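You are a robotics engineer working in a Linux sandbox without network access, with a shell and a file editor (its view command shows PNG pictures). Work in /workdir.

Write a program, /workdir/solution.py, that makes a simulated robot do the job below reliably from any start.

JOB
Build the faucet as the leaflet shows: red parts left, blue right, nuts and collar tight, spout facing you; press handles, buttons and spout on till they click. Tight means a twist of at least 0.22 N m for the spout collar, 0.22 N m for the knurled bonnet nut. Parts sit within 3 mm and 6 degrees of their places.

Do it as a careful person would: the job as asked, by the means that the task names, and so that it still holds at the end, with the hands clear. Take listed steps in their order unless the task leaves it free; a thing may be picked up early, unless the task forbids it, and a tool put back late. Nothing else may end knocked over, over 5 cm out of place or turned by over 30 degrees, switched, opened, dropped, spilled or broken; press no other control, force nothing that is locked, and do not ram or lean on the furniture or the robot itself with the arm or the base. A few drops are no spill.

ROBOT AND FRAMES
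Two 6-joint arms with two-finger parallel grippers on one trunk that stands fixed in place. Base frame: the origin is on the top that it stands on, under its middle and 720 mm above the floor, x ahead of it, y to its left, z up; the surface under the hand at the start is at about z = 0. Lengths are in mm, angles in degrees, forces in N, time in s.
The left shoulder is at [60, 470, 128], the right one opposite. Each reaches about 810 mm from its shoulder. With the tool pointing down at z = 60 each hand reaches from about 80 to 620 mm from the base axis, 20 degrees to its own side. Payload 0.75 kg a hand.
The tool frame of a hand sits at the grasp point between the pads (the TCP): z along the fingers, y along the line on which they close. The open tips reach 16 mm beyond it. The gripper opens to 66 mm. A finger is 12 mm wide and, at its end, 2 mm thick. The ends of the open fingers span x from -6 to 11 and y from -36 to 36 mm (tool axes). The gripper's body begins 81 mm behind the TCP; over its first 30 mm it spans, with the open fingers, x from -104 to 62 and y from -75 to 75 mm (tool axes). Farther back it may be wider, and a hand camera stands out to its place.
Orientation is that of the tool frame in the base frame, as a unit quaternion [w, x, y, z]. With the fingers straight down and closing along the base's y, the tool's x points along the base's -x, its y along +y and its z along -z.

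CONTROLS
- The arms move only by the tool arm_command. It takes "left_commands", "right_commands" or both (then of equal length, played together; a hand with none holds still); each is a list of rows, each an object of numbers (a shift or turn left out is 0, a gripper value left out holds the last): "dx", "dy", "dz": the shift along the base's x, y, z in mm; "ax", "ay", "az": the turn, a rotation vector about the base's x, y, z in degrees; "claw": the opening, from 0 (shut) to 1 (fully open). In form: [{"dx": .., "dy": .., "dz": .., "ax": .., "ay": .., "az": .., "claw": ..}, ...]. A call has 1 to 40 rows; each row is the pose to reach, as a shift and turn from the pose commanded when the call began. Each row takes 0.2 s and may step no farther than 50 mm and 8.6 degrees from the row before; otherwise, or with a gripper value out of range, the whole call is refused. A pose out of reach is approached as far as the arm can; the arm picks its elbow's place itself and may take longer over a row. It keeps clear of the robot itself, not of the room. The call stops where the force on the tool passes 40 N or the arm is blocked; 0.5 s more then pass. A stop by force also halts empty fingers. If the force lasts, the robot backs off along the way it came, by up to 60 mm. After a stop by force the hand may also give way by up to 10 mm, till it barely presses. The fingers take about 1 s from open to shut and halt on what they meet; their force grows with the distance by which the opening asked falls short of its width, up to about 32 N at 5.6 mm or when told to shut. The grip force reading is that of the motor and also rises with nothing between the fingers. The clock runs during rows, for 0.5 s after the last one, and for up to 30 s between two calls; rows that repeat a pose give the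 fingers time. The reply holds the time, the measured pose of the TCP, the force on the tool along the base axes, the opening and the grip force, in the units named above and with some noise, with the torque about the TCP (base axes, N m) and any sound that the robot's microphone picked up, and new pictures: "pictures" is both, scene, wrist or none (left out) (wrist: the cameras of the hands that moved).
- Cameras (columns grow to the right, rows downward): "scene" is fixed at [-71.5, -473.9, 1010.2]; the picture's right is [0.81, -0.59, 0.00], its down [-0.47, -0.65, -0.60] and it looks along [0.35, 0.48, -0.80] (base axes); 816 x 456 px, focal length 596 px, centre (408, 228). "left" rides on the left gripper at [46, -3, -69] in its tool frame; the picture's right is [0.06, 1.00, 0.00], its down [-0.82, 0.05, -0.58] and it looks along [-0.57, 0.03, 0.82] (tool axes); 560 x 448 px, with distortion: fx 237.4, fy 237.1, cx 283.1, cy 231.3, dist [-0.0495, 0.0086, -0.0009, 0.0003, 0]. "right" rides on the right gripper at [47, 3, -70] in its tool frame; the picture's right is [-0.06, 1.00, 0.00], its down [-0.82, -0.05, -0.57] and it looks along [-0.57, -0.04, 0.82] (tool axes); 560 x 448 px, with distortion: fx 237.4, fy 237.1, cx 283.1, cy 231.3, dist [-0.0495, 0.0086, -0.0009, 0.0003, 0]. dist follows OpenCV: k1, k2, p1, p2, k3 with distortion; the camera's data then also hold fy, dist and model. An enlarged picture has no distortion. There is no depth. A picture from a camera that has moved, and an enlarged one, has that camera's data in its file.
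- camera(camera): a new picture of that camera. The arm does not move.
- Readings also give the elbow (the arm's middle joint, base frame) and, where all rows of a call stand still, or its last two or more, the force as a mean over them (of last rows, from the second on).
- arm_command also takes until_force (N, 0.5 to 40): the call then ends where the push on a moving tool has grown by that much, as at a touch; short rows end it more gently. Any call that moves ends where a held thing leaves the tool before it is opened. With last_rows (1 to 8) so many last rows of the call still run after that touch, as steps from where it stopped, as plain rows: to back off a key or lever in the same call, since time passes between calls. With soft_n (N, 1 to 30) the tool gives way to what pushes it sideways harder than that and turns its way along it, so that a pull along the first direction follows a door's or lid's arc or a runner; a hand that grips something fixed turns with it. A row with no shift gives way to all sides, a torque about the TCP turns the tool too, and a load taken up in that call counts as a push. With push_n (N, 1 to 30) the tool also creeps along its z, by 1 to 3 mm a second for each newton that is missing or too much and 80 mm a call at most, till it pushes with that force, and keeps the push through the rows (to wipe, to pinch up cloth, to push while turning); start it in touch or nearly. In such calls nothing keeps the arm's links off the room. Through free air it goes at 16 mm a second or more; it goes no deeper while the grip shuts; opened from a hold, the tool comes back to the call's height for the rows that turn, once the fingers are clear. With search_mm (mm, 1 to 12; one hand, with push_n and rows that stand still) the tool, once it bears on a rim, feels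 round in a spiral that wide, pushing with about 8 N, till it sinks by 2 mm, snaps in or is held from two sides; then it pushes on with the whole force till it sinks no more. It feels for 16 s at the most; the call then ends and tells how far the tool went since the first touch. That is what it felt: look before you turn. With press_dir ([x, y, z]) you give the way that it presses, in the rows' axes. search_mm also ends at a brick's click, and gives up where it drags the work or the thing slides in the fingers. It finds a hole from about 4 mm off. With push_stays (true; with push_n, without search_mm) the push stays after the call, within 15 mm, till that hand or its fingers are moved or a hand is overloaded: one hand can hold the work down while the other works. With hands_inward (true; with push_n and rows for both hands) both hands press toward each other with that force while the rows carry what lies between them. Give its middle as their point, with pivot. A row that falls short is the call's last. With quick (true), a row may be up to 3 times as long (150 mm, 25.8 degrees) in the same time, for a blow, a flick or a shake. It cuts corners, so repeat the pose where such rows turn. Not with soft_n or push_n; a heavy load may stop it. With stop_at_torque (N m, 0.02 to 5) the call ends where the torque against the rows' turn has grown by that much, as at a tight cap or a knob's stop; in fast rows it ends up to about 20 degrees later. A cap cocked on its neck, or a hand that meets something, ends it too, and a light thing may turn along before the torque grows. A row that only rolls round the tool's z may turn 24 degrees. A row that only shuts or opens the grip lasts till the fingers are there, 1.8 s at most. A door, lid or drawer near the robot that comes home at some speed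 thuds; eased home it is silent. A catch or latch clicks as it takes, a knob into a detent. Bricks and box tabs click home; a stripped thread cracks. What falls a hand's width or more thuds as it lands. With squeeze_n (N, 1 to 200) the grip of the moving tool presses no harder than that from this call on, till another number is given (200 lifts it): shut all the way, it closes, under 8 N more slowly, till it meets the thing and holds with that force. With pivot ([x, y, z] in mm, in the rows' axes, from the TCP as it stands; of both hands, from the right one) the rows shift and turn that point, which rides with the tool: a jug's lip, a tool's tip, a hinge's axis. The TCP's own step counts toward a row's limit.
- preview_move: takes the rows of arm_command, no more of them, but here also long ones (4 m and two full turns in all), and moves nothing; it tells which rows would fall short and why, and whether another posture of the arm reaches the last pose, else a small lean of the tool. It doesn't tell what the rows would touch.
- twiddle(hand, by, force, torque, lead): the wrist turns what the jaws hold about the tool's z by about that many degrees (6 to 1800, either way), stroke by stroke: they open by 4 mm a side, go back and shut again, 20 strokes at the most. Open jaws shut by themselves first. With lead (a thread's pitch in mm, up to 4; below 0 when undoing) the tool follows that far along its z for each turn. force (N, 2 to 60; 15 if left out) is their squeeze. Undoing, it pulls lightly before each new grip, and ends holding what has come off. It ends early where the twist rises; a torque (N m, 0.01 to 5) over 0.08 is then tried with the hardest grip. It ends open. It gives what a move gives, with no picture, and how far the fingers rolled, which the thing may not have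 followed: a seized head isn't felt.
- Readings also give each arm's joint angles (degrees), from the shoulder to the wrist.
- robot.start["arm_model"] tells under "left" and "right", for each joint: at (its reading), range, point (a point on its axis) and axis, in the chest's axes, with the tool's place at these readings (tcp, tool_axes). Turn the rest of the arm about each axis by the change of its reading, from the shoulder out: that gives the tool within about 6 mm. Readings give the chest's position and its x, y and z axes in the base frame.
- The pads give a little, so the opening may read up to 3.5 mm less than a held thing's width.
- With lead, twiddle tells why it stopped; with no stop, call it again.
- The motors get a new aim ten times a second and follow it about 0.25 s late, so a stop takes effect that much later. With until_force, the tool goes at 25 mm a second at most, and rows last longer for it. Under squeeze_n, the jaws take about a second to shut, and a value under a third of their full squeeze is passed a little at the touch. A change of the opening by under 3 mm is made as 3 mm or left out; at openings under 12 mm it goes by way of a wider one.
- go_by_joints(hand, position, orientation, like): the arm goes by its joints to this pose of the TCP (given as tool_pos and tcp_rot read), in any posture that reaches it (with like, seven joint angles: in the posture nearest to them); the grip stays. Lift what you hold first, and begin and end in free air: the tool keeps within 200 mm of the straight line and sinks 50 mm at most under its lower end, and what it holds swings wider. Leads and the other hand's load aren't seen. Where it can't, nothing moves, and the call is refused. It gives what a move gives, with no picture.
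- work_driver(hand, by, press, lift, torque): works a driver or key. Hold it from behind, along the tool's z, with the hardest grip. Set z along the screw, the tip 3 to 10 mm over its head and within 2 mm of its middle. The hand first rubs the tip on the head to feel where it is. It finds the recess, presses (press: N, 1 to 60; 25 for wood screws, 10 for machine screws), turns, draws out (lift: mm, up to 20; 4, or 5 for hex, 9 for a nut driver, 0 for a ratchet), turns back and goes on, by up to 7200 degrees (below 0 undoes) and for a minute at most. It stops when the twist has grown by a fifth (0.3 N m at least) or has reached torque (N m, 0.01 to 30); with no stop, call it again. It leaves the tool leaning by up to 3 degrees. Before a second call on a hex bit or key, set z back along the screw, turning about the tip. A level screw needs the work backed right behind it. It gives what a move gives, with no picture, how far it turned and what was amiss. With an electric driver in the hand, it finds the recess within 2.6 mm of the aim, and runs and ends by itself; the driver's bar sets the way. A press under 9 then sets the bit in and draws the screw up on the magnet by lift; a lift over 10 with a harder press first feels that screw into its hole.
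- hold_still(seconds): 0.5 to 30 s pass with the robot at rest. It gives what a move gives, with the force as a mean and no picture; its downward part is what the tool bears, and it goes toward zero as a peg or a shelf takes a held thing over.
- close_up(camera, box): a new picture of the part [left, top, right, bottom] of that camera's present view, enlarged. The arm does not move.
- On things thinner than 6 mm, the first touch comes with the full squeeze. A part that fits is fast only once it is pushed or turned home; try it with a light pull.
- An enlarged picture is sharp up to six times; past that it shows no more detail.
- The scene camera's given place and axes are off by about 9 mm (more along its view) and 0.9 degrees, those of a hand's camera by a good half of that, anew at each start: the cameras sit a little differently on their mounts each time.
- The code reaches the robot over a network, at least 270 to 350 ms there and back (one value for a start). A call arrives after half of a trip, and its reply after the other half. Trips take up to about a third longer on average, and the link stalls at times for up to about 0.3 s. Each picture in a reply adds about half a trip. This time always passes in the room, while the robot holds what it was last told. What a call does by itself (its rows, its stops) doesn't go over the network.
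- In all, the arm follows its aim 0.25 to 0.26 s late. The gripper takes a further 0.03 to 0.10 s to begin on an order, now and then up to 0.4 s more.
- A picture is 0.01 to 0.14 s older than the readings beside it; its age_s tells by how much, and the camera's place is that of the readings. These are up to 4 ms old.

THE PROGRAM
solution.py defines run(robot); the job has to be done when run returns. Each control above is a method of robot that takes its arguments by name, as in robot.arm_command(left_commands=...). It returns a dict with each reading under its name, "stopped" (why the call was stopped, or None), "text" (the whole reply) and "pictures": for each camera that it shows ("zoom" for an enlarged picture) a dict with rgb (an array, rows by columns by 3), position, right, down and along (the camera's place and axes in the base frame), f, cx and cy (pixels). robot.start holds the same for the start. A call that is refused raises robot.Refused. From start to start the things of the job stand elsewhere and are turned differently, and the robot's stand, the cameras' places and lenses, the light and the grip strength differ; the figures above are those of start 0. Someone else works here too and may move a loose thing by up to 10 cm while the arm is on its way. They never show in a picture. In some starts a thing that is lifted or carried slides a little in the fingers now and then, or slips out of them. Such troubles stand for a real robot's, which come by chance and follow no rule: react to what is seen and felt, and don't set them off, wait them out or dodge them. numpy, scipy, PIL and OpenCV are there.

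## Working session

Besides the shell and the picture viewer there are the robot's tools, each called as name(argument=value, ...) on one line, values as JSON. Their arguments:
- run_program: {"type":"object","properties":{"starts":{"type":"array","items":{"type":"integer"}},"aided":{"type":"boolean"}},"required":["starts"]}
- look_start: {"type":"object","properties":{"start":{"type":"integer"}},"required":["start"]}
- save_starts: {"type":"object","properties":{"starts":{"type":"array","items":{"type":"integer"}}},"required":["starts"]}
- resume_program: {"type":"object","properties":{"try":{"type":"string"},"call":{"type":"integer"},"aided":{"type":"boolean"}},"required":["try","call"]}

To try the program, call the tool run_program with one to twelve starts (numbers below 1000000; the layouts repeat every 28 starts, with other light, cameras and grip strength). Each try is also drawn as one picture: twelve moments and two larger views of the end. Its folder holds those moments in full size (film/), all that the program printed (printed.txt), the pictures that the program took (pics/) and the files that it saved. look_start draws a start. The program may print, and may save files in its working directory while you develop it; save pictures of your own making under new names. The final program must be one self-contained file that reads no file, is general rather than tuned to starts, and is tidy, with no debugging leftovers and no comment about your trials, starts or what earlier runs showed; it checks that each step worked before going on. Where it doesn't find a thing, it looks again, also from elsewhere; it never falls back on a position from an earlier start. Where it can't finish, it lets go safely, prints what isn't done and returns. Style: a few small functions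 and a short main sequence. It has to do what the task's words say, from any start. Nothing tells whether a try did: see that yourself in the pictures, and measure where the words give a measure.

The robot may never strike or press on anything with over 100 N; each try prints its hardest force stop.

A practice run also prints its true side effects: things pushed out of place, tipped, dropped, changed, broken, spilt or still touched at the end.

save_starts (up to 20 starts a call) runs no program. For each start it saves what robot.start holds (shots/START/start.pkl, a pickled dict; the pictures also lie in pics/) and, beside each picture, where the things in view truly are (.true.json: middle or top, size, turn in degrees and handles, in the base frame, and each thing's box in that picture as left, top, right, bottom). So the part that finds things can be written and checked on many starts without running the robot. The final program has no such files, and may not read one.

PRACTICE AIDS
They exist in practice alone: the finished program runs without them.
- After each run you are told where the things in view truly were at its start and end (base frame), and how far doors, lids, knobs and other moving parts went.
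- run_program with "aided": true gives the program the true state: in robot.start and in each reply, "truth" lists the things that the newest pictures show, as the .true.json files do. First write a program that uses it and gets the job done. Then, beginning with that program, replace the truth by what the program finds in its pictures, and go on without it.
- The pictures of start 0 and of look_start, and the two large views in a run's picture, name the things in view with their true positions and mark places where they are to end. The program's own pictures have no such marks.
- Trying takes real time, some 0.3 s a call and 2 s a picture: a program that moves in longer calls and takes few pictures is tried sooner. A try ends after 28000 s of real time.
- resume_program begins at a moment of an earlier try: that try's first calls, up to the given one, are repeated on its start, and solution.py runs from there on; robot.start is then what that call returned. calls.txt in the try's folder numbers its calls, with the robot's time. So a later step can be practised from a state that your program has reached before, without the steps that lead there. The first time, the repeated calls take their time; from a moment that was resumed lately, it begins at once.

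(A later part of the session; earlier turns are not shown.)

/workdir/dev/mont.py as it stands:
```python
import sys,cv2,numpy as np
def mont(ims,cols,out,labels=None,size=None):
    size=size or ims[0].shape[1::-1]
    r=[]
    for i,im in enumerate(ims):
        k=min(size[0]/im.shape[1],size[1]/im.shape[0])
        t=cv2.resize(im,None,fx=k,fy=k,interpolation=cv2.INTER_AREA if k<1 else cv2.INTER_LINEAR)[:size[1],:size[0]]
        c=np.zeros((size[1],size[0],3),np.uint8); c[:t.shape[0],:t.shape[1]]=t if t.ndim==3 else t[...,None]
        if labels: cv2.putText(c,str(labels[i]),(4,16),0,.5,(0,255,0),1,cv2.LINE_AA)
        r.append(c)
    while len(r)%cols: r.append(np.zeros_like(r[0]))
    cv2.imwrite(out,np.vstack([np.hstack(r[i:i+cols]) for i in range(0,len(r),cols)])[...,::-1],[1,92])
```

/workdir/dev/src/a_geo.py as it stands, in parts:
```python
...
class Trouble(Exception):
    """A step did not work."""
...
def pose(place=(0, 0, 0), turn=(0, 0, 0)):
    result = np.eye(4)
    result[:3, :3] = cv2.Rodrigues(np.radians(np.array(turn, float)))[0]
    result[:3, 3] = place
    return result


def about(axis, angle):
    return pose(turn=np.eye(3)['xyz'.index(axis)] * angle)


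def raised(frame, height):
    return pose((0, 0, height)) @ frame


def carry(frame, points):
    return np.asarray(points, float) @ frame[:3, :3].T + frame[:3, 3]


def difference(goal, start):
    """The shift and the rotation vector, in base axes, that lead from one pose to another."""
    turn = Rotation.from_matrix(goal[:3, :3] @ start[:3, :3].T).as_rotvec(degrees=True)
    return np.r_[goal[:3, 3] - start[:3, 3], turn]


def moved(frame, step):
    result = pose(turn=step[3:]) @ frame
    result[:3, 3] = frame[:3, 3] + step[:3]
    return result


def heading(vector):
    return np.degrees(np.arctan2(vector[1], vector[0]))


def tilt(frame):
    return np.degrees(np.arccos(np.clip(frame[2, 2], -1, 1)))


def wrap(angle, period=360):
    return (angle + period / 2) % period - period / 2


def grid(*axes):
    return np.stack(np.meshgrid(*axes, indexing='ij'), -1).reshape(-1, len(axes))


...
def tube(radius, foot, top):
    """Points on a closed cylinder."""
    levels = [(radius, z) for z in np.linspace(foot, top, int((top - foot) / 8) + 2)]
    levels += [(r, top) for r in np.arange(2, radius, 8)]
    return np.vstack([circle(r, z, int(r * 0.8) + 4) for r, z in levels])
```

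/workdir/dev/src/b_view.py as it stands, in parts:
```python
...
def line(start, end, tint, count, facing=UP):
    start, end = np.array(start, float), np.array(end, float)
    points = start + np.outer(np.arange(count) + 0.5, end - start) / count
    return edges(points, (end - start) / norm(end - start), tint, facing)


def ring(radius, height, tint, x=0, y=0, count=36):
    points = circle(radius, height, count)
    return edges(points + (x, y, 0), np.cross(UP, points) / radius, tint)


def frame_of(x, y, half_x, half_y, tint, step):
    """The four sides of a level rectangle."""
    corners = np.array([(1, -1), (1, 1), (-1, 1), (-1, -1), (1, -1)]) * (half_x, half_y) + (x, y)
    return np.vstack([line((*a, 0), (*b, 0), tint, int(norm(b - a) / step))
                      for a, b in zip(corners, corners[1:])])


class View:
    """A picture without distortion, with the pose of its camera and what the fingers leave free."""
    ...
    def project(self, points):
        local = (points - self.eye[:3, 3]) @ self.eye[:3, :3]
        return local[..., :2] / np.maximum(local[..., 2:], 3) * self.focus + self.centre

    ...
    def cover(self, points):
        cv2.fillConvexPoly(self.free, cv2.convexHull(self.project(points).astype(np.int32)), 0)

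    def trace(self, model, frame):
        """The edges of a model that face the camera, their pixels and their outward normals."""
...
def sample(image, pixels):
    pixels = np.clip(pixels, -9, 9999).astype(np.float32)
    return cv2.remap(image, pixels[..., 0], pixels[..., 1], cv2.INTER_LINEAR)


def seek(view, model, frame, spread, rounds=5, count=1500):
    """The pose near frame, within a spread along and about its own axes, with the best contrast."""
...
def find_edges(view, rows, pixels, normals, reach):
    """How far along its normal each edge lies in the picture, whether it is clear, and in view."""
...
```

View /workdir/out/a.jpg

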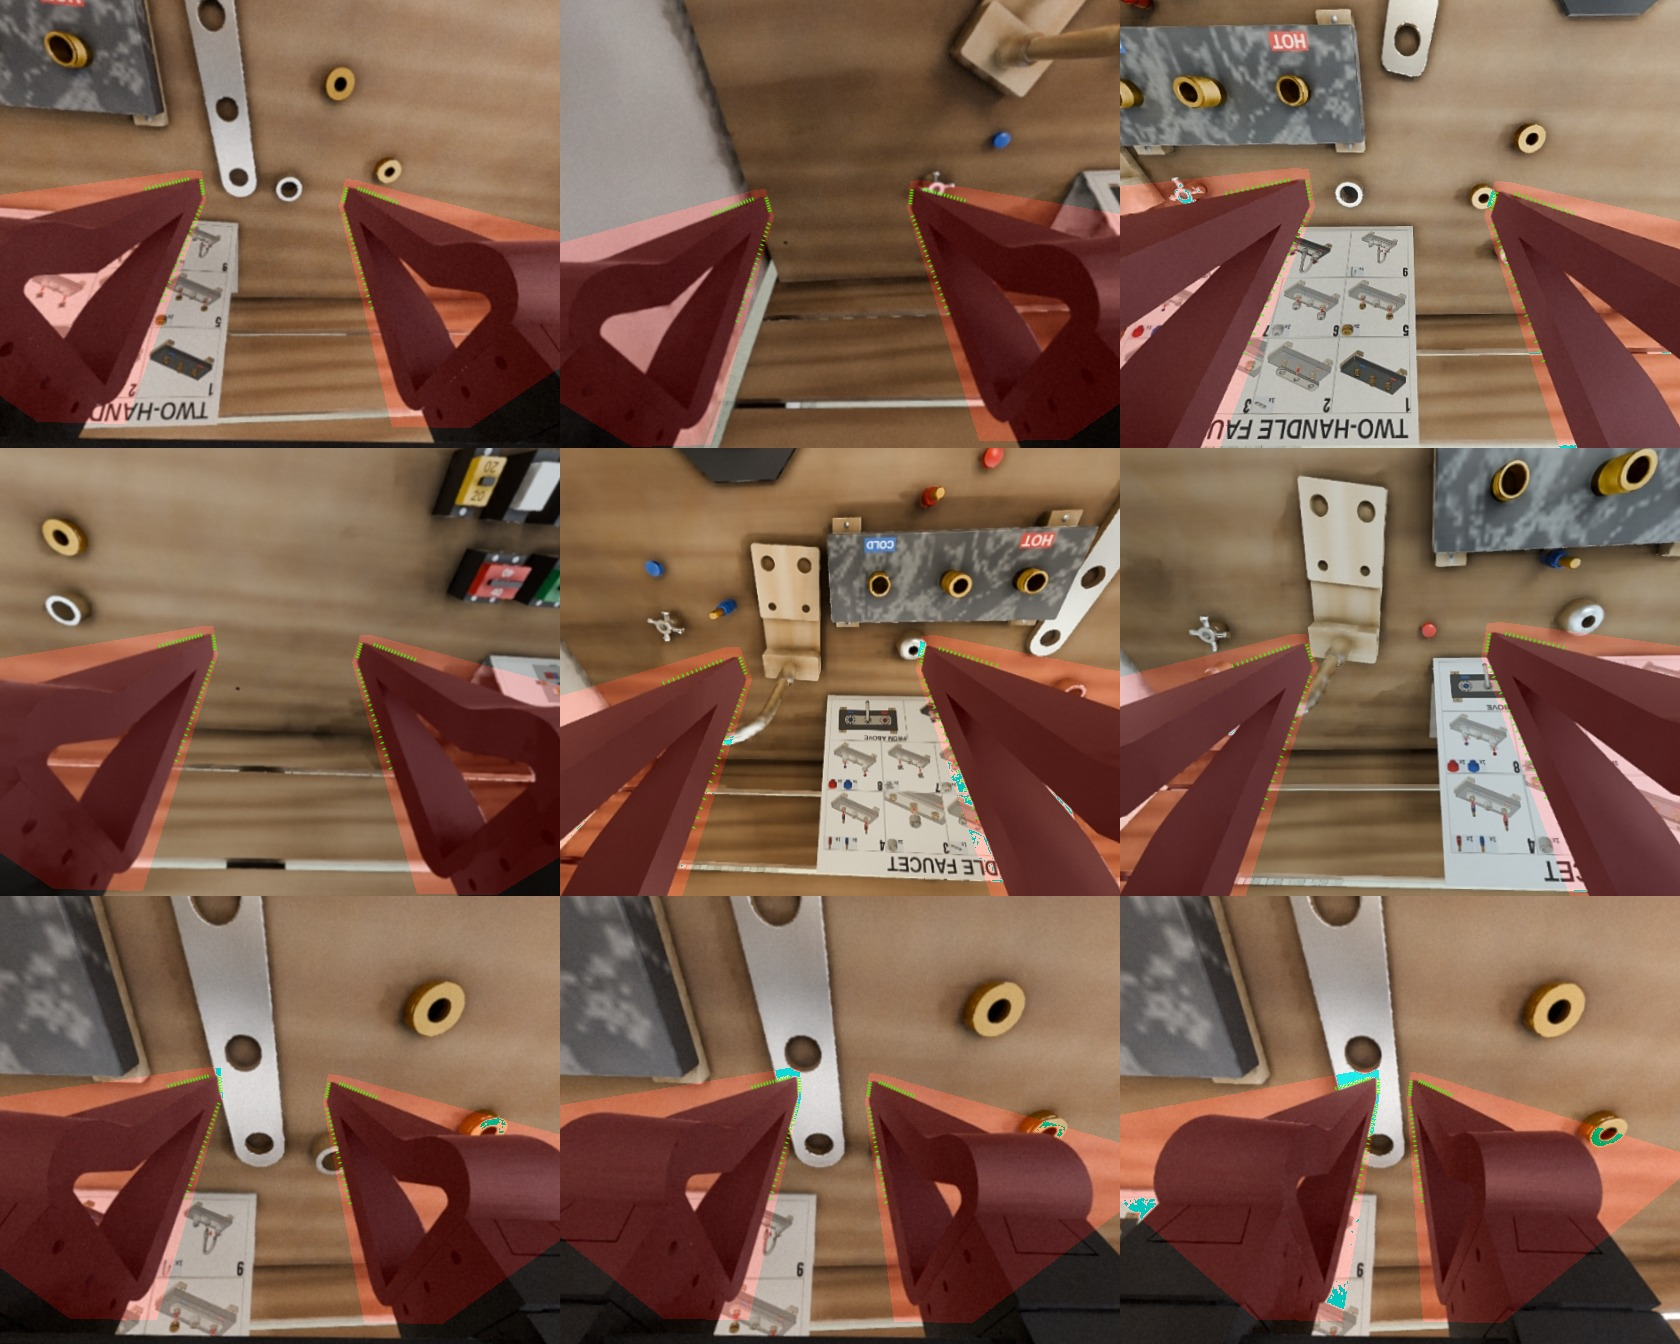

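```bash
cd /workdir/dev/src; cat > d_arm.py <<'E'


# ---------------------------------------------------------------- the arms

DOWN = about('y', 180)
UPPER_ARM, FOREARM, WRIST = np.array([60.0, 0, 300]), 300, 200
LOWEST, HIGHEST = np.array([-170, -98, 35, -165, 8, -168]), np.array([170, 66, 172, 165, 121, 168])
FULL_OPENING, TIP = 66, 16
FINGER_HULL = np.array([(10, -0.5, 17), (-2, -0.5, 17), (10, 2, 17), (-27, 4, -60), (12.5, 14, -4),
                        (17, 30, -25), (22, 50, -50), (22, 70, -62), (-28, 40, -62)])
FINGER = np.vstack([grid(np.linspace(-2 - 26 * t, 10 + 18 * t, 3 + int(4 * t)),
                         np.linspace(0, 3 + 30 * min(1.5 * t, 1), 2 + int(3 * t)), [TIP - 80 * t])
                    for t in np.linspace(0, 1, 11)])
HAND = np.vstack([box((-36, -76, -112), (32, 76, -80), 14), box((-105, -26, -142), (-30, 26, -98), 14),
                  box((40, -12, -95), (66, 12, -58), 12), box((-32, -32, -230), (32, 32, -112), 22)])
# How far off the readings may be: joint zeros, droop under gravity, camera mount, shoulder place.
ERROR_SPREAD = np.r_[1, 1, 1, 2.5, 2.5, 2.5, 0.01, 0.3, 0.3, 0.3, 0.3, 0.01, 6, 6, 6, 0.5, 0.5, 0.5, 1, 1, 1]


def forward(joints):
    """The tool's pose from the shoulder."""
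    forearm = about('z', joints[0]) @ about('y', joints[1] + joints[2])
    tool = forearm @ about('z', joints[3]) @ about('y', joints[4]) @ about('z', joints[5])
    tool[:3, 3] = elbow(joints) + FOREARM * forearm[:3, 2] + WRIST * tool[:3, 2]
    return tool


def elbow(joints):
    return carry(about('z', joints[0]) @ about('y', joints[1]), UPPER_ARM)


def backward(tool):
    """The joint angles, elbow up, for a pose from the shoulder."""
    wrist = tool[:3, 3] - WRIST * tool[:3, 2]
    span, upper = norm(wrist), norm(UPPER_ARM)
    lean, up, down = np.degrees(np.arccos(np.clip(
        [wrist[2] / span, (upper ** 2 + span ** 2 - FOREARM ** 2) / (2 * upper * span),
         (FOREARM ** 2 + span ** 2 - upper ** 2) / (2 * FOREARM * span)], -1, 1)))
    shoulder = lean - up - heading(UPPER_ARM[::-2])
    rest = (about('z', heading(wrist)) @ about('y', lean + down)).T @ pose() @ np.diag([1, 1, 1, 0]) @ tool
    return np.array([heading(wrist), shoulder, lean + down - shoulder, heading(rest[:2, 2]), tilt(rest),
                     heading(rest[2, :2] * (-1, 1))])


def droop(joints):
    q = np.radians(joints)
    pitch = q[1] + q[2]
    return np.sin([0, q[1], pitch, q[3], pitch + q[4], 0])


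def finger_edges(opening):
    strokes = (((11.6, 13.5, -4), (10.7, 1.6, 9.3), 14), ((8.4, 0, TIP), (0.5, 0, TIP), 6),
               ((-2.55, 0.27, 13), (-17.5, 4.3, -30), 20))
    rows = []
    for (start, end, count), side in itertools.product(strokes, (1, -1)):
        ends = (np.array([start, end]) + (0, opening / 2, 0)) * (1, side, 1)
        rows.append(line(*ends[::side], -LIGHT, count, facing=0))
    return np.vstack(rows)


class Link:
    """The robot's controls, keeping the newest readings."""

    def __init__(self, robot):
        self.robot, self.readings = robot, robot.start

    def __call__(self, control, **arguments):
        try:
            reply = getattr(self.robot, control)(**arguments)
        except self.robot.Refused as refusal:
            raise Trouble(f'{control} was refused: {refusal}') from None
        if 'left_tool_pos' in reply:
            self.readings = reply
        return reply


class Arm:
    """One arm with its camera. Poses are true ones, as far as the calibration in `error` knows."""

    def __init__(self, link, side):
        self.link, self.side, self.sign = link, side, 1 if side == 'left' else -1
        self.shoulder = np.add(link.readings['arm_model'][side]['point'][1], link.readings['chest position'])
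        self.error = np.zeros(len(ERROR_SPREAD))
        self.sightings = []

    def reading(self, name):
        return np.array(self.link.readings[f'{self.side}_{name}'])

    def joints(self):
        """The joint angles as read, sharpened by the finer reading of the tool's place."""
        angles = np.delete(self.reading('joint angles'), 2)
        angles[[0, 3, 5]] *= -self.sign
        tool = forward(angles)
        tool[:3, 3] = self.reading('tool_pos') - self.shoulder
        return angles + wrap(backward(tool) - angles)

    def tool(self, joints=None, error=None):
        joints = self.joints() if joints is None else joints
        error = self.error if error is None else error
        return pose(self.shoulder + error[18:]) @ forward(joints + error[:6] + error[6:12] * droop(joints))

    def mount(self, error=None):
        error = self.error if error is None else error
        usual = pose((47, -3 * self.sign, -70), (-1.05 * self.sign, -35.1, -3.35 * self.sign))
        return moved(usual @ about('z', 90), error[12:18])

    def joints_for(self, tool):
        joints = backward(pose(-self.shoulder - self.error[18:]) @ tool)
        return joints - self.error[:6] - self.error[6:12] * droop(joints)

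    def reaches(self, tool):
        joints = self.joints_for(tool)
        return (joints > LOWEST).all() and (joints < HIGHEST).all()

    def opening(self):
        return float(self.reading('grip_width'))

    def body(self, tool, opening):
        """Points on the fingers, the hand and the forearm."""
        finger = FINGER + (0, opening / 2, 0)
        wrist = carry(tool, (0, 0, -WRIST))
        forearm = np.linspace(self.shoulder + elbow(self.joints_for(tool)), wrist, 12) - (0, 0, 35)
        return np.vstack([carry(tool, np.vstack([finger, finger * (1, -1, 1), HAND])), forearm])

    def send(self, steps, opening=None, **options):
        rows = [dict(zip(('dx', 'dy', 'dz', 'ax', 'ay', 'az'), map(float, step))) for step in steps]
        if opening is not None:
            for row in rows:
                row['claw'] = min(opening / FULL_OPENING, 1.0)
        return self.link('arm_command', **{f'{self.side}_commands': rows}, **options)

    def shift(self, step, pace=20, opening=None, **options):
        count = int(max(norm(step[:3]) / pace, norm(step[3:]) / 6)) + 1
        return self.send(np.linspace(0 * step, step, count + 1)[1:], opening, **options)

    def slide(self, goal, pace=20, **options):
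        """Goes straight by what is still missing to the goal."""
        return self.shift(difference(forward(self.joints_for(goal)), forward(self.joints())), pace, **options)

    def follow(self, route, pace, opening=None):
        """Goes through a list of joint angles."""
        stops = [self.joints()]
        for goal in route:
            for count in itertools.count(1):
                leg = np.linspace(stops[-1], goal, count + 1)
                tools = [forward(joints) for joints in leg]
                steps = np.array([difference(b, a) for a, b in zip(tools, tools[1:])])
                if norm(steps[:, :3], axis=1).max() < pace and norm(steps[:, 3:], axis=1).max() < 8:
                    break
            stops.extend(leg[1:])
        tools = [forward(joints) for joints in stops]
        for first in range(0, len(tools) - 1, 20):
            reply = self.send([difference(tool, tools[first]) for tool in tools[first + 1:first + 21]], opening)
            if reply['stopped']:
                raise Trouble(f'the {self.side} arm was stopped: {reply["stopped"]}')

    def settle(self, goal, drop=24):
        """Comes down to a pose from `drop` above it, no joint turning back, so friction is taken up."""
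        joints = self.joints_for(goal)
        lead = self.joints_for(raised(goal, drop)) - joints
        lead[[0, 3, 5]] = np.where(lead[[0, 3, 5]] < -0.3, -1, 1) * (1.0, 2.0, 1.3)
        for rest in (1, 0.4, 0.12, 0):
            self.shift(difference(forward(joints + rest * lead), forward(self.joints())), 12 if rest > 0.2 else 3)
        for _ in range(4):
            miss = difference(goal, self.tool())
            if norm(miss[:2]) < 0.5 and abs(miss[2]) < 2 and norm(miss[3:]) < 0.6:
                break
            self.slide(goal, 2)

    def set_opening(self, opening, **options):
        return self.send([np.zeros(6)], opening, **options)

    def view(self, picture, masked=True):
        view = View(picture, self.tool() @ self.mount())
        for side in (1, -1) if masked else ():
            view.cover(carry(self.tool(), (FINGER_HULL + (0, self.opening() / 2, 0)) * (1, side, 1)))
        view.free[-20:] &= 'dist' not in picture
        return view

    def picture(self):
        return self.send([np.zeros(6)], pictures='wrist')['pictures'][self.side]

    def zoom(self, points, margin=14):
        """An enlarged view of the place where some points are."""
        pixels = View(self.link.robot.start['pictures'][self.side], self.tool() @ self.mount()).project(points)
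        half = np.clip((np.ptp(pixels, axis=0) / 2 + margin).dot(np.diag([1, 1.25])).max(), 48, 270) * np.array([1, 0.8])
        middle = np.clip((pixels.min(0) + pixels.max(0)) / 2, half, (560, 448) - half)
        part = [int(v) for v in np.r_[middle - half, middle + half]]
        return self.view(self.link('close_up', camera=self.side, box=part)['pictures']['zoom'])
E
python3 - <<'E'
import re
s=open('/workdir/dev/src/d_arm.py').read()
s=s.replace("rest = (about('z', heading(wrist)) @ about('y', lean + down)).T @ pose() @ np.diag([1, 1, 1, 0]) @ tool","rest = about('y', -lean - down) @ about('z', -heading(wrist)) @ tool")
open('/workdir/dev/src/d_arm.py','w').write(s)
E
cat > c_parts.py <<'E'


# ---------------------------------------------------------------- the things

SLAB_HEIGHT, SIDE = 48, 100
SLAB_EDGES = np.vstack([
    frame_of(-46, SIDE, 8.35, 20.35, RED, 3), frame_of(-46, -SIDE, 8.35, 20.35, BLUE, 3),
    ring(10.8, 27, -YELLOW, y=SIDE), ring(8.85, 40, -YELLOW), ring(10.8, 27, -YELLOW, y=-SIDE)])
SLAB_RIM = frame_of(0, 0, 59.5, 169.2, COOL, 9)
SLAB_RIM[:, 9:] = np.cross(UP, SLAB_RIM[:, 3:6])
SLAB_CLOUD = np.vstack([box((-60, -170, -SLAB_HEIGHT), (60, 170, 0)), tube(15, 0, 40)]
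                       + [box((-88, y - 22, -SLAB_HEIGHT), (88, y + 22, -18)) for y in (-140, 140)]
                       + [tube(15, 0, 27) + (0, y, 0) for y in (-SIDE, SIDE)])


def slab_edges(eye):
    return np.vstack([SLAB_EDGES, SLAB_RIM])
E
cat > e_world.py <<'E'


# ---------------------------------------------------------------- the workplace and ways through it

POST = np.vstack([tube(52, 0, 110)] + [tube(32, z, z + 40) - (0.25 * (z - 110), 0, 0) for z in range(110, 600, 40)])
UNKNOWN = grid(np.arange(120, 760, 12), np.arange(-800, 760, 12), [268])


class World:
    """The arms, the slab's pose and the things that have been found."""

    def __init__(self, robot):
        link = Link(robot)
        self.arms = [Arm(link, 'left'), Arm(link, 'right')]
        self.slab = None
        self.things = []

    def obstacles(self, without=()):
        clouds = [POST] + [thing.cloud() for thing in self.things if thing not in without]
        clouds.append(carry(self.slab, SLAB_CLOUD) if self.things else UNKNOWN)
        return cKDTree(np.vstack(clouds))


def clearance(obstacles, points, most=40):
    return min(obstacles.query(points, distance_upper_bound=most)[0].min(), most)


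def overhead(arm, tool, height):
    """The tool lifted to a height, and drawn toward the shoulder as far as it has to be."""
    tool = raised(tool, max(height - tool[2, 3], 0))
    inward = (arm.shoulder - tool[:3, 3]) * (1, 1, 0)
    for share in np.arange(0, 0.6, 0.02):
        if arm.reaches(pose(share * inward) @ tool):
            return pose(share * inward) @ tool
    return tool


def travel(world, arm, goal, held=None, opening=None):
    """Takes the hand to a pose over the lowest way that is clear, after parking the other one."""
    for other in world.arms:
        if other is not arm and other.sign * other.tool()[1, 3] < 380:
            park(world, other)
    obstacles, start = world.obstacles([held]), arm.tool()
    load = np.zeros((0, 3)) if held is None else carry(inv(start), held.cloud())

    def room(tool):
        points = np.vstack([arm.body(tool, max(arm.opening(), opening or 0)), carry(tool, load)])
        return min(clearance(obstacles, points), points[:, 2].min())

    ends, choices = np.array([room(start), room(goal)]), []
    for height in (0, 130, 180, 240, 300, 350, 400, 460):
        route = [arm.joints()] + [arm.joints_for(tool) for tool in
                                  (overhead(arm, start, height), overhead(arm, goal, height), goal)]
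        tools = [arm.tool(joints) for a, b in zip(route, route[1:])
                 for joints in np.linspace(a, b, int(abs(b - a).max() / 3) + 2)]
        away = np.array([[norm(tool[:3, 3] - end[:3, 3]) for end in (start, goal)] for tool in tools])
        needed = np.minimum((ends + away / 4).min(1), 30)
        choices.append((min(room(tool) - need for tool, need in zip(tools, needed)), route))
        if choices[-1][0] > -4:
            break
    arm.follow(max(choices, key=lambda choice: choice[0])[1][1:], 45 if held is None else 35, opening)
    if norm(arm.tool()[:3, 3] - goal[:3, 3]) > 14:
        arm.slide(goal)


def park(world, arm):
    home = pose(arm.shoulder * (1, 1, 0) + (260, 0, 380)) @ DOWN
    travel(Alone(world, arm), arm, home)


class Alone:
    def __init__(self, world, arm):
        self.arms, self.obstacles = [arm], world.obstacles


def viewpoint(world, arm, target, distance, out=0, aside=0, roll=0):
    """A free pose from which the camera has the target above the fingers, near the leans asked for."""
    bearing, obstacles = about('z', heading(target - arm.shoulder)), world.obstacles()
    sight = arm.mount()[:3, 3], np.array([-0.17, 0, 0.985])
    changes = grid(np.arange(-20, 71, 10), (0, -15, 15), (0, -30, 30, -60, 60, -90, 90), (1, 1.2, 1.45, 1.75, 2.1, 2.5))
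    for more, side, turn, scale in changes[np.argsort(abs(changes - (0, 0, 0, 1)) @ (1, 1, 0.3, 70))]:
        tool = bearing @ about('y', -out - more + 10) @ about('x', aside + side) @ DOWN @ about('z', roll + turn)
        tool[:3, 3] = target - carry(tool, sight[0] + sight[1] * distance * scale)
        if arm.reaches(tool) and (world.things or tool[2, 3] > 300):
            points = arm.body(tool, FULL_OPENING)
            if clearance(obstacles, points) > 28 and points[:, 2].min() > 30:
                return tool
    raise Trouble(f'no place to look from at {np.round(target)}')
E
cat > f_calib.py <<'E'


# ---------------------------------------------------------------- calibration

def note_sighting(arm, view, fit, joints, floor):
    """Keeps the pose in the camera of the slab, or of the fingers if no joint angles are given."""
    spread = inv(fit.weight + 1e-3 * np.eye(6)) + np.diag(np.square(floor))
    arm.sightings.append((joints, inv(view.eye) @ fit.pose, np.linalg.cholesky(inv(spread)).T))


def calibrate(world):
    """Fits both arms' errors and the slab's place to all sightings."""
    def misses(values):
        slab = pose((*values[:2], SLAB_HEIGHT), (0, 0, values[2]))
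        result = [(values[:3] - (290, 0, 0)) / (50, 500, 5)]
        for arm, error in zip(world.arms, values[3:].reshape(2, -1)):
            result.append(error / ERROR_SPREAD)
            for joints, seen, weight in arm.sightings:
                found = arm.mount(error) @ seen
                if joints is not None:
                    found = inv(slab) @ arm.tool(joints, error) @ found
                result.append(weight @ difference(found, pose()))
        return np.concatenate(result)

    start = np.r_[(290, 0) if world.slab is None else world.slab[:2, 3], 0, world.arms[0].error, world.arms[1].error]
    values = least_squares(misses, start, loss='soft_l1', f_scale=2, x_scale='jac', max_nfev=8).x
    world.slab = pose((*values[:2], SLAB_HEIGHT), (0, 0, values[2]))
    for arm, error in zip(world.arms, values[3:].reshape(2, -1)):
        arm.error = error


def sight_fingers(arm, picture):
    view, rows = arm.view(picture, masked=False), finger_edges(arm.opening())
    guess = seek(view, lambda eye: rows, arm.tool(), (6, 6, 8, 0, 0, 0))
    fit = Fit(view, lambda eye: rows, guess, (6, 6, 6, 0.4, 0.4, 0.4))
    if fit.share > 0.5:
        note_sighting(arm, view, fit, None, (0.5, 0.3, 0.5, 0.5, 0.5, 0.5))
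        arm.error[12:15] = (inv(fit.pose) @ view.eye)[:3, 3] - arm.mount(0 * arm.error)[:3, 3]
    return fit.share > 0.5


def sight_slab(world, arm, picture):
    view = arm.view(picture)
    known = sum(joints is not None for joints, _, _ in arm.sightings)
    guess = world.slab if known else spot_slab(view)
    scale = 1 if known < 3 else 0.3
    guess = seek(view, slab_edges, guess, np.array([12, 12, 12, 3, 3, 2.5]) * scale, rounds=7)
    fit = Fit(view, slab_edges, guess, (20, 20, 20, 5, 5, 5))
    good = fit.share > 0.5 and fit.count > 70
    if good:
        note_sighting(arm, view, fit, arm.joints(), (0.2, 0.2, 0.2, 0.04, 0.04, 0.04))
        calibrate(world)
    return good


def study_slab(world, arm, looks):
    """Takes sightings of the slab: each look is a place along it, a distance, two leans and a roll."""
    for along, distance, out, aside, roll in looks:
        target = np.array([290, 60 * arm.sign - 60 + along, SLAB_HEIGHT]) if world.slab is None \
            else carry(world.slab, (-10, along * arm.sign, 0))
        travel(world, arm, viewpoint(world, arm, target, distance, out, aside * arm.sign, roll * arm.sign))
        picture = arm.picture()
        if sum(joints is None for joints, _, _ in arm.sightings) < 2:
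            sight_fingers(arm, picture)
        sight_slab(world, arm, picture)


HIGH_LOOKS = ((0, 370, 10, 0, -45), (0, 370, 10, -15, 40), (30, 370, 20, 15, -110), (0, 370, 25, 0, 110))
LOW_LOOKS = ((50, 200, 10, 0, -40), (0, 220, 10, 20, 60), (0, 200, 20, -20, -130), (-50, 200, 10, 0, 10),
             (50, 220, -10, 0, 130))
E
cat > g_find.py <<'E'


# ---------------------------------------------------------------- finding things

def ramp(values, zero, one):
    return np.clip((values - zero) / (one - zero), 0, 1)


def colours(view):
    """How far each pixel is grey, red and blue, judged against the wood of the table."""
    log = np.log(cv2.GaussianBlur(view.rgb, (0, 0), 0.7) + 8)
    warm, pink = log[..., 0] - log[..., 2], log[..., 0] - log[..., 1]
    wood = (warm > 0.3) & (warm < 0.9) & (view.free > 0)
    warm = warm - (np.median(warm[wood]) if wood.any() else 0.55)
    pink = pink - 0.42 * (warm + 0.55)
    return {'grey': ramp(warm, -0.2, -0.35) * ramp(warm, -1.0, -0.8), 'red': ramp(pink, 0.1, 0.25),
            'blue': ramp(warm, -0.8, -1.05)}


def spot_slab(view):
    maps = colours(view)
    x, y = np.arange(150, 430, 4.0), np.arange(-560, 400, 4.0)
    pixels = view.project(grid(x, y, [SLAB_HEIGHT])).reshape(len(x), len(y), 2)
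    free = sample(view.free, pixels)
    flat = {name: sample(values.astype(np.float32), pixels) * free for name, values in maps.items()}
    score = cv2.blur(flat['grey'], (85, 30))
    for name, side in (('red', SIDE), ('blue', -SIDE)):
        label = cv2.dilate(cv2.blur(flat[name], (8, 3)), np.ones((5, 7)))
        score = score + np.roll(cv2.GaussianBlur(label, (0, 0), 2), (11, -side // 4), (0, 1))
    row, column = np.unravel_index(score.argmax(), score.shape)
    return pose((x[row], y[column], SLAB_HEIGHT))
E
cat > /workdir/dev/build.py <<'E'
import glob
def source(): return ''.join(open(f).read() for f in sorted(glob.glob('/workdir/dev/src/*.py')))
if __name__=='__main__': open('/workdir/dev/faucet.py','w').write(source())
E
cat > /workdir/dev/harness.py <<'E'
"""Logging harness (development only)."""
import sys, pickle, time, builtins, traceback, copy, os
import numpy as np
np.set_printoptions(precision=2,suppress=True,linewidth=190)
OUT=open('dbg.txt','a',buffering=1)
class Rec:
    def __init__(s,robot,n0=0):
        s._r=robot; s.n=n0; s.start=robot.start; s.Refused=robot.Refused; s.log=[]; s.truth={}; s.t=0; s.lastpic=None
    def __getattr__(s,name):
        f=getattr(s._r,name)
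        def g(**kw):
            s.n+=1; r=f(**kw); s.t=r.get('time',s.t)
            s.log.append((s.n,name,kw,{k:v for k,v in r.items() if k!='pictures'}))
            if r.get('stopped'): dbg('  STOP',name,r['stopped'])
            return r
        return g
REC=None; VIEWS=[]; TAG=['']
def dbg(*a): print(f'[{REC.n if REC else 0} {REC.t if REC else 0:.0f}s]',*a,file=OUT)
def attach(F,robot,n0=0):
    global REC
    REC=Rec(robot,n0)
    old=F.Arm.view
    def view(s,picture,masked=True):
        v=old(s,picture,masked)
        if masked:
            import cv2
            os.makedirs('v',exist_ok=True); i=len(VIEWS)
            meta=dict(i=i,n=REC.n,tag=TAG[0],side=s.side,joints=s.joints(),tool=s.tool(),error=s.error.copy(),opening=s.opening(),eye=v.eye,truth=REC.log[-1][3].get('truth'),pic={k:x for k,x in picture.items() if k!='rgb'})
            cv2.imwrite(f'v/{i}.png',picture['rgb'][...,::-1]); VIEWS.append(meta); v.index=i
        return v
    F.Arm.view=view
    oldfit=F.Fit.__init__
    def fit(s,view,model,guess,*a,**k):
        oldfit(s,view,model,guess,*a,**k)
        dbg('   fit v',getattr(view,'index','-'),getattr(model,'__name__',''),'share %.2f'%s.share,s.count,'at',s.pose[:3,3],'moved',F.difference(s.pose,guess))
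    F.Fit.__init__=fit
    return REC
def snapshot(world,name,extra=None):
    link=world.arms[0].link; r=link.robot; link.robot=None; rd=link.readings; link.readings=None
    pickle.dump((REC.n,world,extra),open(f'state_{name}.pkl','wb')); link.robot=r; link.readings=rd; dbg('SNAP',name)
def restore(path,robot):
    n,world,extra=pickle.load(open(path,'rb')); link=world.arms[0].link; link.robot=robot; link.readings=robot.start
    return world,extra
def finish():
    pickle.dump(REC.log,open('log.pkl','wb')); pickle.dump(VIEWS,open('views.pkl','wb'))
E
cat > /workdir/solution.py <<'E'
import sys; sys.path.insert(0,'/workdir/dev')
import harness as H, faucet as F, numpy as np, traceback, time
from harness import dbg
def run(robot):
    R=H.attach(F,robot); t0=time.time()
    try:
        w=F.World(R)
        dbg(R.preview_move(left_commands=[{'dz':0}])['text'])
        dbg(R.preview_move(left_commands=[{'dx':600}])['text'])
        for arm in w.arms[::-1]:
            H.TAG[0]='high'; F.study_slab(w,arm,F.HIGH_LOOKS); dbg(arm.side,arm.error,w.slab[:3,3],F.heading(w.slab[:,0]),time.time()-t0)
            H.TAG[0]='survey'
            for b,r in ((-75,330),(-25,330),(25,330),(75,330),(60,560),(15,560),(-35,520)):
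                b*=-arm.sign
                tg=arm.shoulder*(1,1,0)+r*np.array([np.cos(np.radians(b)),np.sin(np.radians(b)),0])
                F.travel(w,arm,F.viewpoint(w,arm,tg,420,0 if r<400 else 15)); arm.view(arm.picture())
        H.snapshot(w,'surveyed')
    except Exception: dbg(traceback.format_exc())
    dbg('real',time.time()-t0); H.finish()
E
cd /workdir; python3 dev/build.py; python3 - <<'E'
import sys; sys.path.insert(0,'dev')
import faucet as F, pickle, numpy as np, time
np.set_printoptions(precision=2,suppress=True,linewidth=190)
class R: start=pickle.load(open('shots/0/start.pkl','rb'))
w=F.World(R)
for a in w.arms:
    print(a.joints(),a.tool()[:3,3],F.difference(a.tool()@a.mount(),F.pose())[:3],R.start['pictures'][a.side]['position'],len(a.body(a.tool(),66)))
    print((a.tool()@a.mount())[:3,:3].T, R.start['pictures'][a.side]['right'])
    w.slab=F.pose((287,60,48))
    for l in F.HIGH_LOOKS:
        t=time.time(); T=F.viewpoint(w,a,F.carry(w.slab,(0,l[0],0)),l[1],l[2],l[3]*a.sign,l[4]*a.sign); print(T[:3,3],T[:3,2],T[:3,0],a.joints_for(T),time.time()-t)
E
```

```text
[-20.32 -10.33  86.94   0.1  104.09 -20.22] [336.4 368.  303.4] [290.16 364.65 373.89] [291.  364.8 372.5] 852
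[[-0.06  1.    0.01]
 [ 0.82  0.04  0.57]
 [ 0.57  0.04 -0.82]] [-0.06  1.    0.01]
[247.88 111.83 335.66] [ 0.08 -0.15 -0.98] [-0.96  0.27 -0.12] [-62.44   6.14  61.79   0.25 102.08 -46.34] 0.006058454513549805
[335.71 154.32 323.12] [-0.15 -0.27 -0.95] [ 0.19  0.94 -0.3 ] [-40.61  11.78  57.95 -18.2  105.48  56.11] 0.005403280258178711
[184.7   82.58 324.48] [ 0.31 -0.01 -0.95] [-0.58 -0.79 -0.18] [ -80.7     9.28   61.19   18.25  105.11 -127.39] 0.005017995834350586
[266.12 126.43 334.55] [ 0.13 -0.23 -0.97] [0.98 0.17 0.09] [-58.74   1.24  69.06  -0.59  94.71 112.16] 0.004705667495727539
[  0.1   -2.42  79.41   0.   103.81   0.1 ] [ 396.8 -469.4  297.8] [ 350.78 -466.4   368.45] [ 351.1 -464.9  368.5] 852
[[ 0.06  1.   -0.  ]
 [ 0.82 -0.05  0.56]
 [ 0.56 -0.03 -0.83]] [ 0.06  1.   -0.  ]
[240.26 -46.03 319.17] [ 0.13  0.31 -0.94] [-0.6  -0.73 -0.33] [66.99  9.14 62.91 -0.06 87.95 15.17] 0.015525102615356445
[ 338.27 -112.33  369.61] [-0.11  0.41 -0.91] [ 0.31 -0.85 -0.42] [ 42.69  18.7   39.47  23.01 108.21 -56.88] 0.018869876861572266
[235.29   4.95 325.59] [ 0.13  0.32 -0.94] [-0.75  0.65  0.12] [ 70.02  21.82  42.65  -0.72  95.55 111.89] 0.012312650680541992
[266.95 -22.64 330.37] [ 0.1   0.24 -0.97] [ 0.46 -0.87 -0.17] [ 64.98  24.85  35.47   0.49 104.69 -51.65] 0.0075037479400634766
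```

run_program(starts=[0], aided=true)

```text
start 0: the program ran to its end; ended at 38 s after 14 calls; force stops 0; side effects: none; picture: runs/012_start0/film.png
truly, at the start (base frame, mm): faucet deck plate middle [337.0, 312.0, 6.0], turned 7.0 degrees; red valve cartridge middle [285.0, -239.0, 45.0], turned -23.0 degrees; handle dome middle [17.0, 174.0, 16.0], turned -166.0 degrees; blue valve cartridge middle [179.0, 49.0, 33.0], turned -166.0 degrees; handle dome middle [42.0, 336.0, 16.0], turned 7.0 degrees; spout collar middle [446.0, 408.0, 14.0], turned -158.0 degrees; knurled bonnet nut middle [410.0, 571.0, 10.0], turned 143.0 degrees; cross handle middle [514.0, -337.0, 17.0], turned -85.0 degrees; knurled bonnet nut middle [295.0, 464.0, 10.0], turned -134.0 degrees; cross handle middle [170.0, -38.0, 17.0], turned 60.0 degrees; blue index button middle [451.0, -247.0, 9.0], turned -62.0 degrees; gooseneck spout middle [318.0, -328.0, 120.0], turned -31.0 degrees; faucet parts block middle [275.0, -236.0, 20.0], turned -121.0 degrees; leaflet middle [617.0, 107.0, 133.0], turned -92.0 degrees
truly, at the end (base frame, mm): faucet deck plate middle [337.0, 312.0, 6.0], turned 7.0 degrees; red valve cartridge middle [285.0, -239.0, 45.0], turned -23.0 degrees; handle dome middle [17.0, 174.0, 16.0], turned -166.0 degrees; blue valve cartridge middle [179.0, 49.0, 33.0], turned -166.0 degrees; handle dome middle [42.0, 336.0, 16.0], turned 7.0 degrees; spout collar middle [446.0, 408.0, 14.0], turned -158.0 degrees; knurled bonnet nut middle [410.0, 571.0, 10.0], turned 143.0 degrees; cross handle middle [514.0, -337.0, 17.0], turned -85.0 degrees; knurled bonnet nut middle [295.0, 464.0, 10.0], turned -134.0 degrees; cross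 handle middle [170.0, -38.0, 17.0], turned 60.0 degrees; blue index button middle [451.0, -247.0, 9.0], turned -62.0 degrees; gooseneck spout middle [318.0, -328.0, 120.0], turned -31.0 degrees
```

```bash
cd /workdir; cat runs/012_start0/dbg.txt; cat runs/012_start0/calls.txt | head -8
```

```text
[1 0s] every row is in reach
[2 0s] left hand would fall short: row 1 (row 1: joint 5 at its end (1 is at the shoulder); short by 414.0 mm and 0.0 degrees; no clear posture reaches the last pose from here)
[5 7s]    fit v - <lambda> share 0.89 71 at [ 284.27 -126.11  332.49] moved [ 0.08 -0.05 -0.3  -0.02  0.01  0.07]
[5 7s]    fit v 0 slab_edges share 0.60 138 at [273.67  58.07  51.83] moved [ 0.7   1.54 -4.    0.74  0.81  0.11]
[7 13s]    fit v - <lambda> share 0.66 53 at [319.26 -97.22 363.69] moved [ 0.18 -0.61  0.62 -0.02 -0.01  0.13]
[7 13s]    fit v 1 slab_edges share 0.49 128 at [279.87  56.99  54.8 ] moved [-0.11  0.78 -2.21  0.   -0.35 -0.23]
[10 22s]    fit v 2 slab_edges share 0.60 142 at [279.22  56.9   48.06] moved [-0.73  0.   -0.21  0.23  2.84  0.13]
[13 31s]    fit v 3 slab_edges share 0.63 168 at [282.75  59.47  50.76] moved [ 0.17 -0.01 -0.97  0.28  1.02 -0.14]
[13 31s] right [ 0.2   0.17 -0.04 -0.13 -0.2   0.7  -0.    0.28 -0.03 -0.19 -0.94  0.    6.82  2.31 -8.91 -0.11 -0.1   0.35 -1.44  0.21 -1.15] [277.64  60.47  48.  ] 0.8316869244968008 13.264968633651733
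[14 38s]   STOP arm_command stopped in row 20 (right hand): the arm was blocked (hand on something outside); the commanded pose is now the measured one
[14 38s] Traceback (most recent call last):
  File "solution.py", line 16, in run
    F.travel(w,arm,F.viewpoint(w,arm,tg,420,0 if r<400 else 15)); arm.view(arm.picture())
    ~~~~~~~~^^^^^^^^^^^^^^^^^^^^^^^^^^^^^^^^^^^^^^^^^^^^^^^^^^^^
  File "/workdir/dev/faucet.py", line 492, in travel
    arm.follow(max(choices, key=lambda choice: choice[0])[1][1:], 45 if held is None else 35, opening)
    ~~~~~~~~~~^^^^^^^^^^^^^^^^^^^^^^^^^^^^^^^^^^^^^^^^^^^^^^^^^^^^^^^^^^^^^^^^^^^^^^^^^^^^^^^^^^^^^^^^
  File "/workdir/dev/faucet.py", line 397, in follow
    raise Trouble(f'the {self.side} arm was stopped: {reply["stopped"]}')
faucet.Trouble: the right arm was stopped: stopped in row 20 (right hand): the arm was blocked (hand on something outside); the commanded pose is now the measured one

[14 38s] real 14.683290481567383
1 0.2 s preview_move
2 0.5 s preview_move
3 2.4 s arm_command
4 5.9 s arm_command
5 6.9 s arm_command
6 12.2 s arm_command
7 13.3 s arm_command
8 19.3 s arm_command
```

View /workdir/runs/012_start0/film.png

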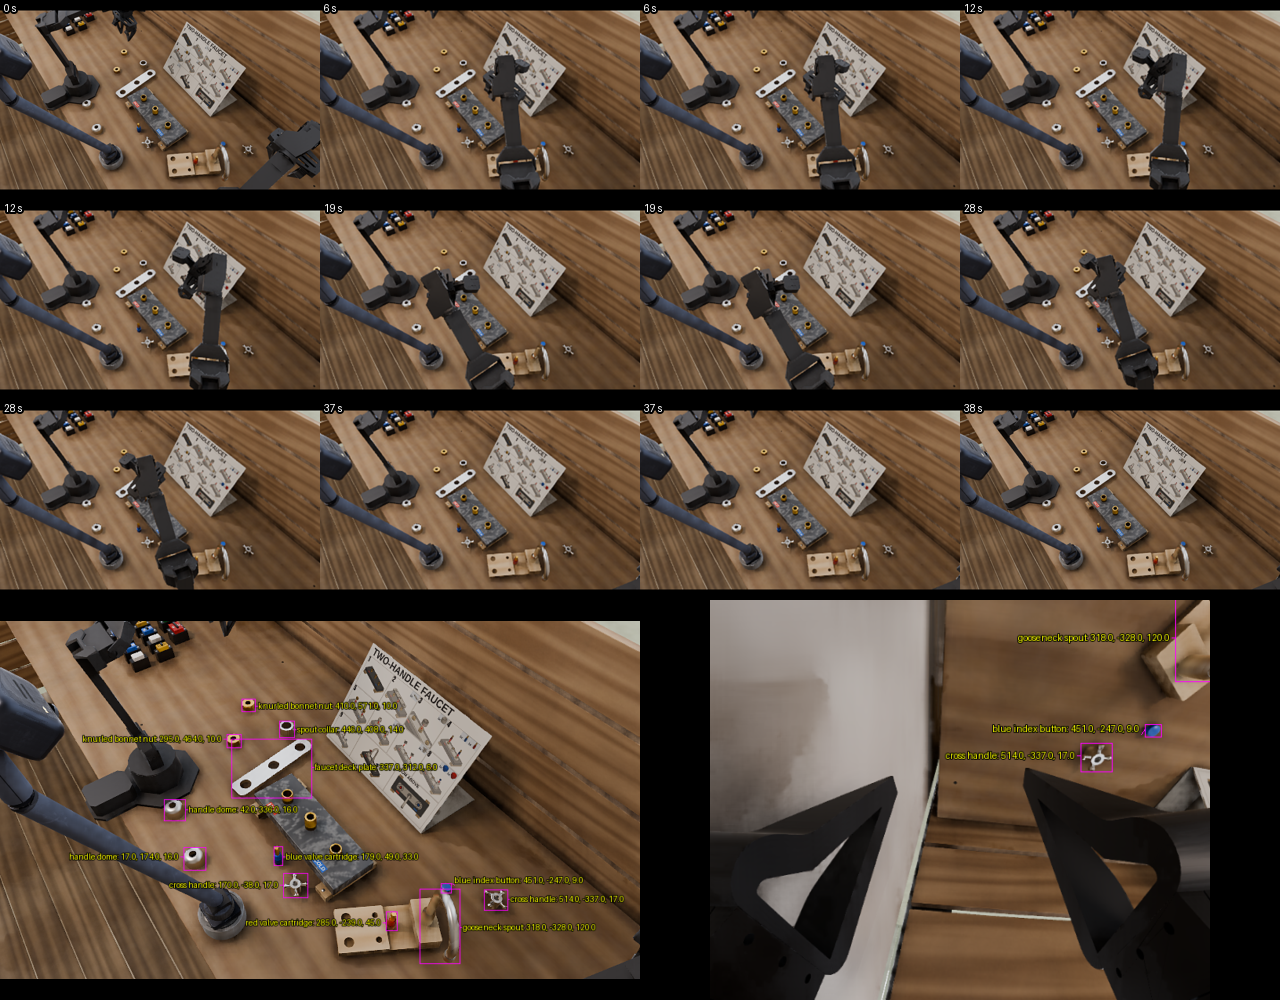

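```bash
cd /workdir; cat > dev/off.py <<'E'
"""offline helpers"""
import sys,pickle,time; sys.path.insert(0,'/workdir/dev')
import numpy as np, cv2, build
build_src=build.source(); open('/workdir/dev/faucet.py','w').write(build_src)
import faucet as F
from faucet import *
from mont import mont
np.set_printoptions(precision=2,suppress=True,linewidth=190)
import glob
def rundir(n): return glob.glob(f'/workdir/runs/{int(n):03d}_*')[0]
def metas(n): return pickle.load(open(rundir(n)+'/views.pkl','rb'))
def logs(n): return pickle.load(open(rundir(n)+'/log.pkl','rb'))
def state(n,name): return pickle.load(open(rundir(n)+f'/state_{name}.pkl','rb'))[1]
def getview(n,m,arm=None):
    p=dict(m['pic']); p['rgb']=cv2.imread(f"{rundir(n)}/v/{m['i']}.png")[...,::-1]
    tool=arm.tool(m['joints']) if arm else m['tool']
    v=View(p,tool@arm.mount() if arm else m['eye']); v.tool=tool
    for s in(1,-1): v.cover(carry(tool,(FINGER_HULL+(0,m['opening']/2,0))*(1,s,1)))
    if 'dist' in p: v.free[-20:]=0
    return v
def draw(v,model,T,im=None,reach=3):
    im=v.rgb.astype(np.uint8).copy() if im is None else im; rows,px,n=v.trace(model,T); off,ok,seen=find_edges(v,rows,px,n,reach)
    for u,k,o,g,s in zip(px,n,off,ok,seen):
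        c=(0,255,0) if g and abs(o)<1 else (255,255,0) if g else (255,0,255) if s else (90,90,255)
        if abs(u).max()<2000: cv2.line(im,tuple(int(x) for x in np.round(u*16)),tuple(int(x) for x in np.round((u+2.5*k)*16)),c,1,cv2.LINE_AA,4)
    return im
E
python3 - <<'E'
import sys; sys.path.insert(0,'dev')
from off import *
ims=[]
for m in metas(12):
    v=getview(12,m); T=seek(v,slab_edges,pose((280,60,48)),(12,12,12,3,3,2.5),7); f=Fit(v,slab_edges,T,(20,20,20,5,5,5)); ims.append(cv2.resize(draw(v,slab_edges,f.pose)[:300],None,fx=1.5,fy=1.5)); print(f.share,f.pose[:3,3])
mont(ims,2,'out/a.jpg')
for l in logs(12)[-3:]: print(l[3]['text'][:600])
E
```

```text
0.6086956521739131 [273.76  58.21  51.34]
0.4790874524714829 [279.82  57.08  54.64]
0.5569620253164557 [278.84  57.16  48.07]
0.6380597014925373 [282.77  59.44  50.68]
time: 30.1
left_tool_pos: [322.2, 469.3, 380.4]
left_tcp_rot: [-0.004, 0.0, 1.0, -0.002]
left_force: [1.9, -0.6, 0.7]
left_moment: [0.0, -0.02, 0.06]
left_grip_width: 65.9
left_grasp_force: 0.1
left_joint angles: [0.0, -10.9, 0.0, 71.7, 0.2, 119.6, 0.1]
left_elbow: [62.0, 470.1, 434.0]
right_tool_pos: [248.8, -12.7, 327.1]
right_tcp_rot: [-0.105, 0.956, -0.274, 0.013]
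right_force: [-2.9, -6.3, -2.7]
right_moment: [-0.26, 0.04, -0.04]
right_grip_width: 65.9
right_grasp_force: 0.1
right_joint angles: [67.6, 30.1, 0.0, 26.6, -0.1, 111.1, -80.5]
right_elbow: [137.1, -283.2, 358.3]
right joints all
time: 31.1
left_tool_pos: [322.2, 469.3, 380.5]
left_tcp_rot: [-0.004, 0.0, 1.0, -0.002]
left_force: [1.7, 0.2, -0.5]
left_mean force: [1.62, -0.1, 0.2]
left_moment: [0.01, -0.01, 0.02]
left_grip_width: 65.9
left_grasp_force: 0.0
left_joint angles: [0.0, -10.9, 0.0, 71.7, 0.2, 119.6, 0.1]
left_elbow: [62.0, 470.1, 434.0]
right_tool_pos: [248.9, -12.6, 327.1]
right_tcp_rot: [-0.105, 0.956, -0.274, 0.012]
right_force: [-2.1, -4.7, -2.1]
right_mean force: [-2.51, -5.25, -2.67]
right_moment: [-0.24, 0.04, -0.01]
right_grip_width: 65.9
right_grasp_force: 0.1
right_joint angles: [67.6, 30.1, 0.0, 26
time: 37.5
left_tool_pos: [322.3, 469.3, 380.7]
left_tcp_rot: [-0.002, -0.001, 1.0, -0.002]
left_force: [4.9, -0.3, 6.4]
left_moment: [0.05, 0.23, 0.03]
left_grip_width: 65.9
left_grasp_force: 0.0
left_joint angles: [0.0, -10.9, 0.0, 71.7, 0.2, 119.5, 0.1]
left_elbow: [62.0, 470.1, 434.0]
right_tool_pos: [416.3, -603.9, 340.4]
right_tcp_rot: [0.034, -0.096, 0.995, -0.007]
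right_force: [-0.6, 0.4, -0.5]
right_moment: [0.02, 0.11, 0.01]
right_grip_width: 65.9
right_grasp_force: 0.0
right_joint angles: [-21.1, 6.3, 0.0, 60.1, 1.0, 109.8, -31.9]
right_elbow: [145.9, -503.1, 420.1]
right joints all
```

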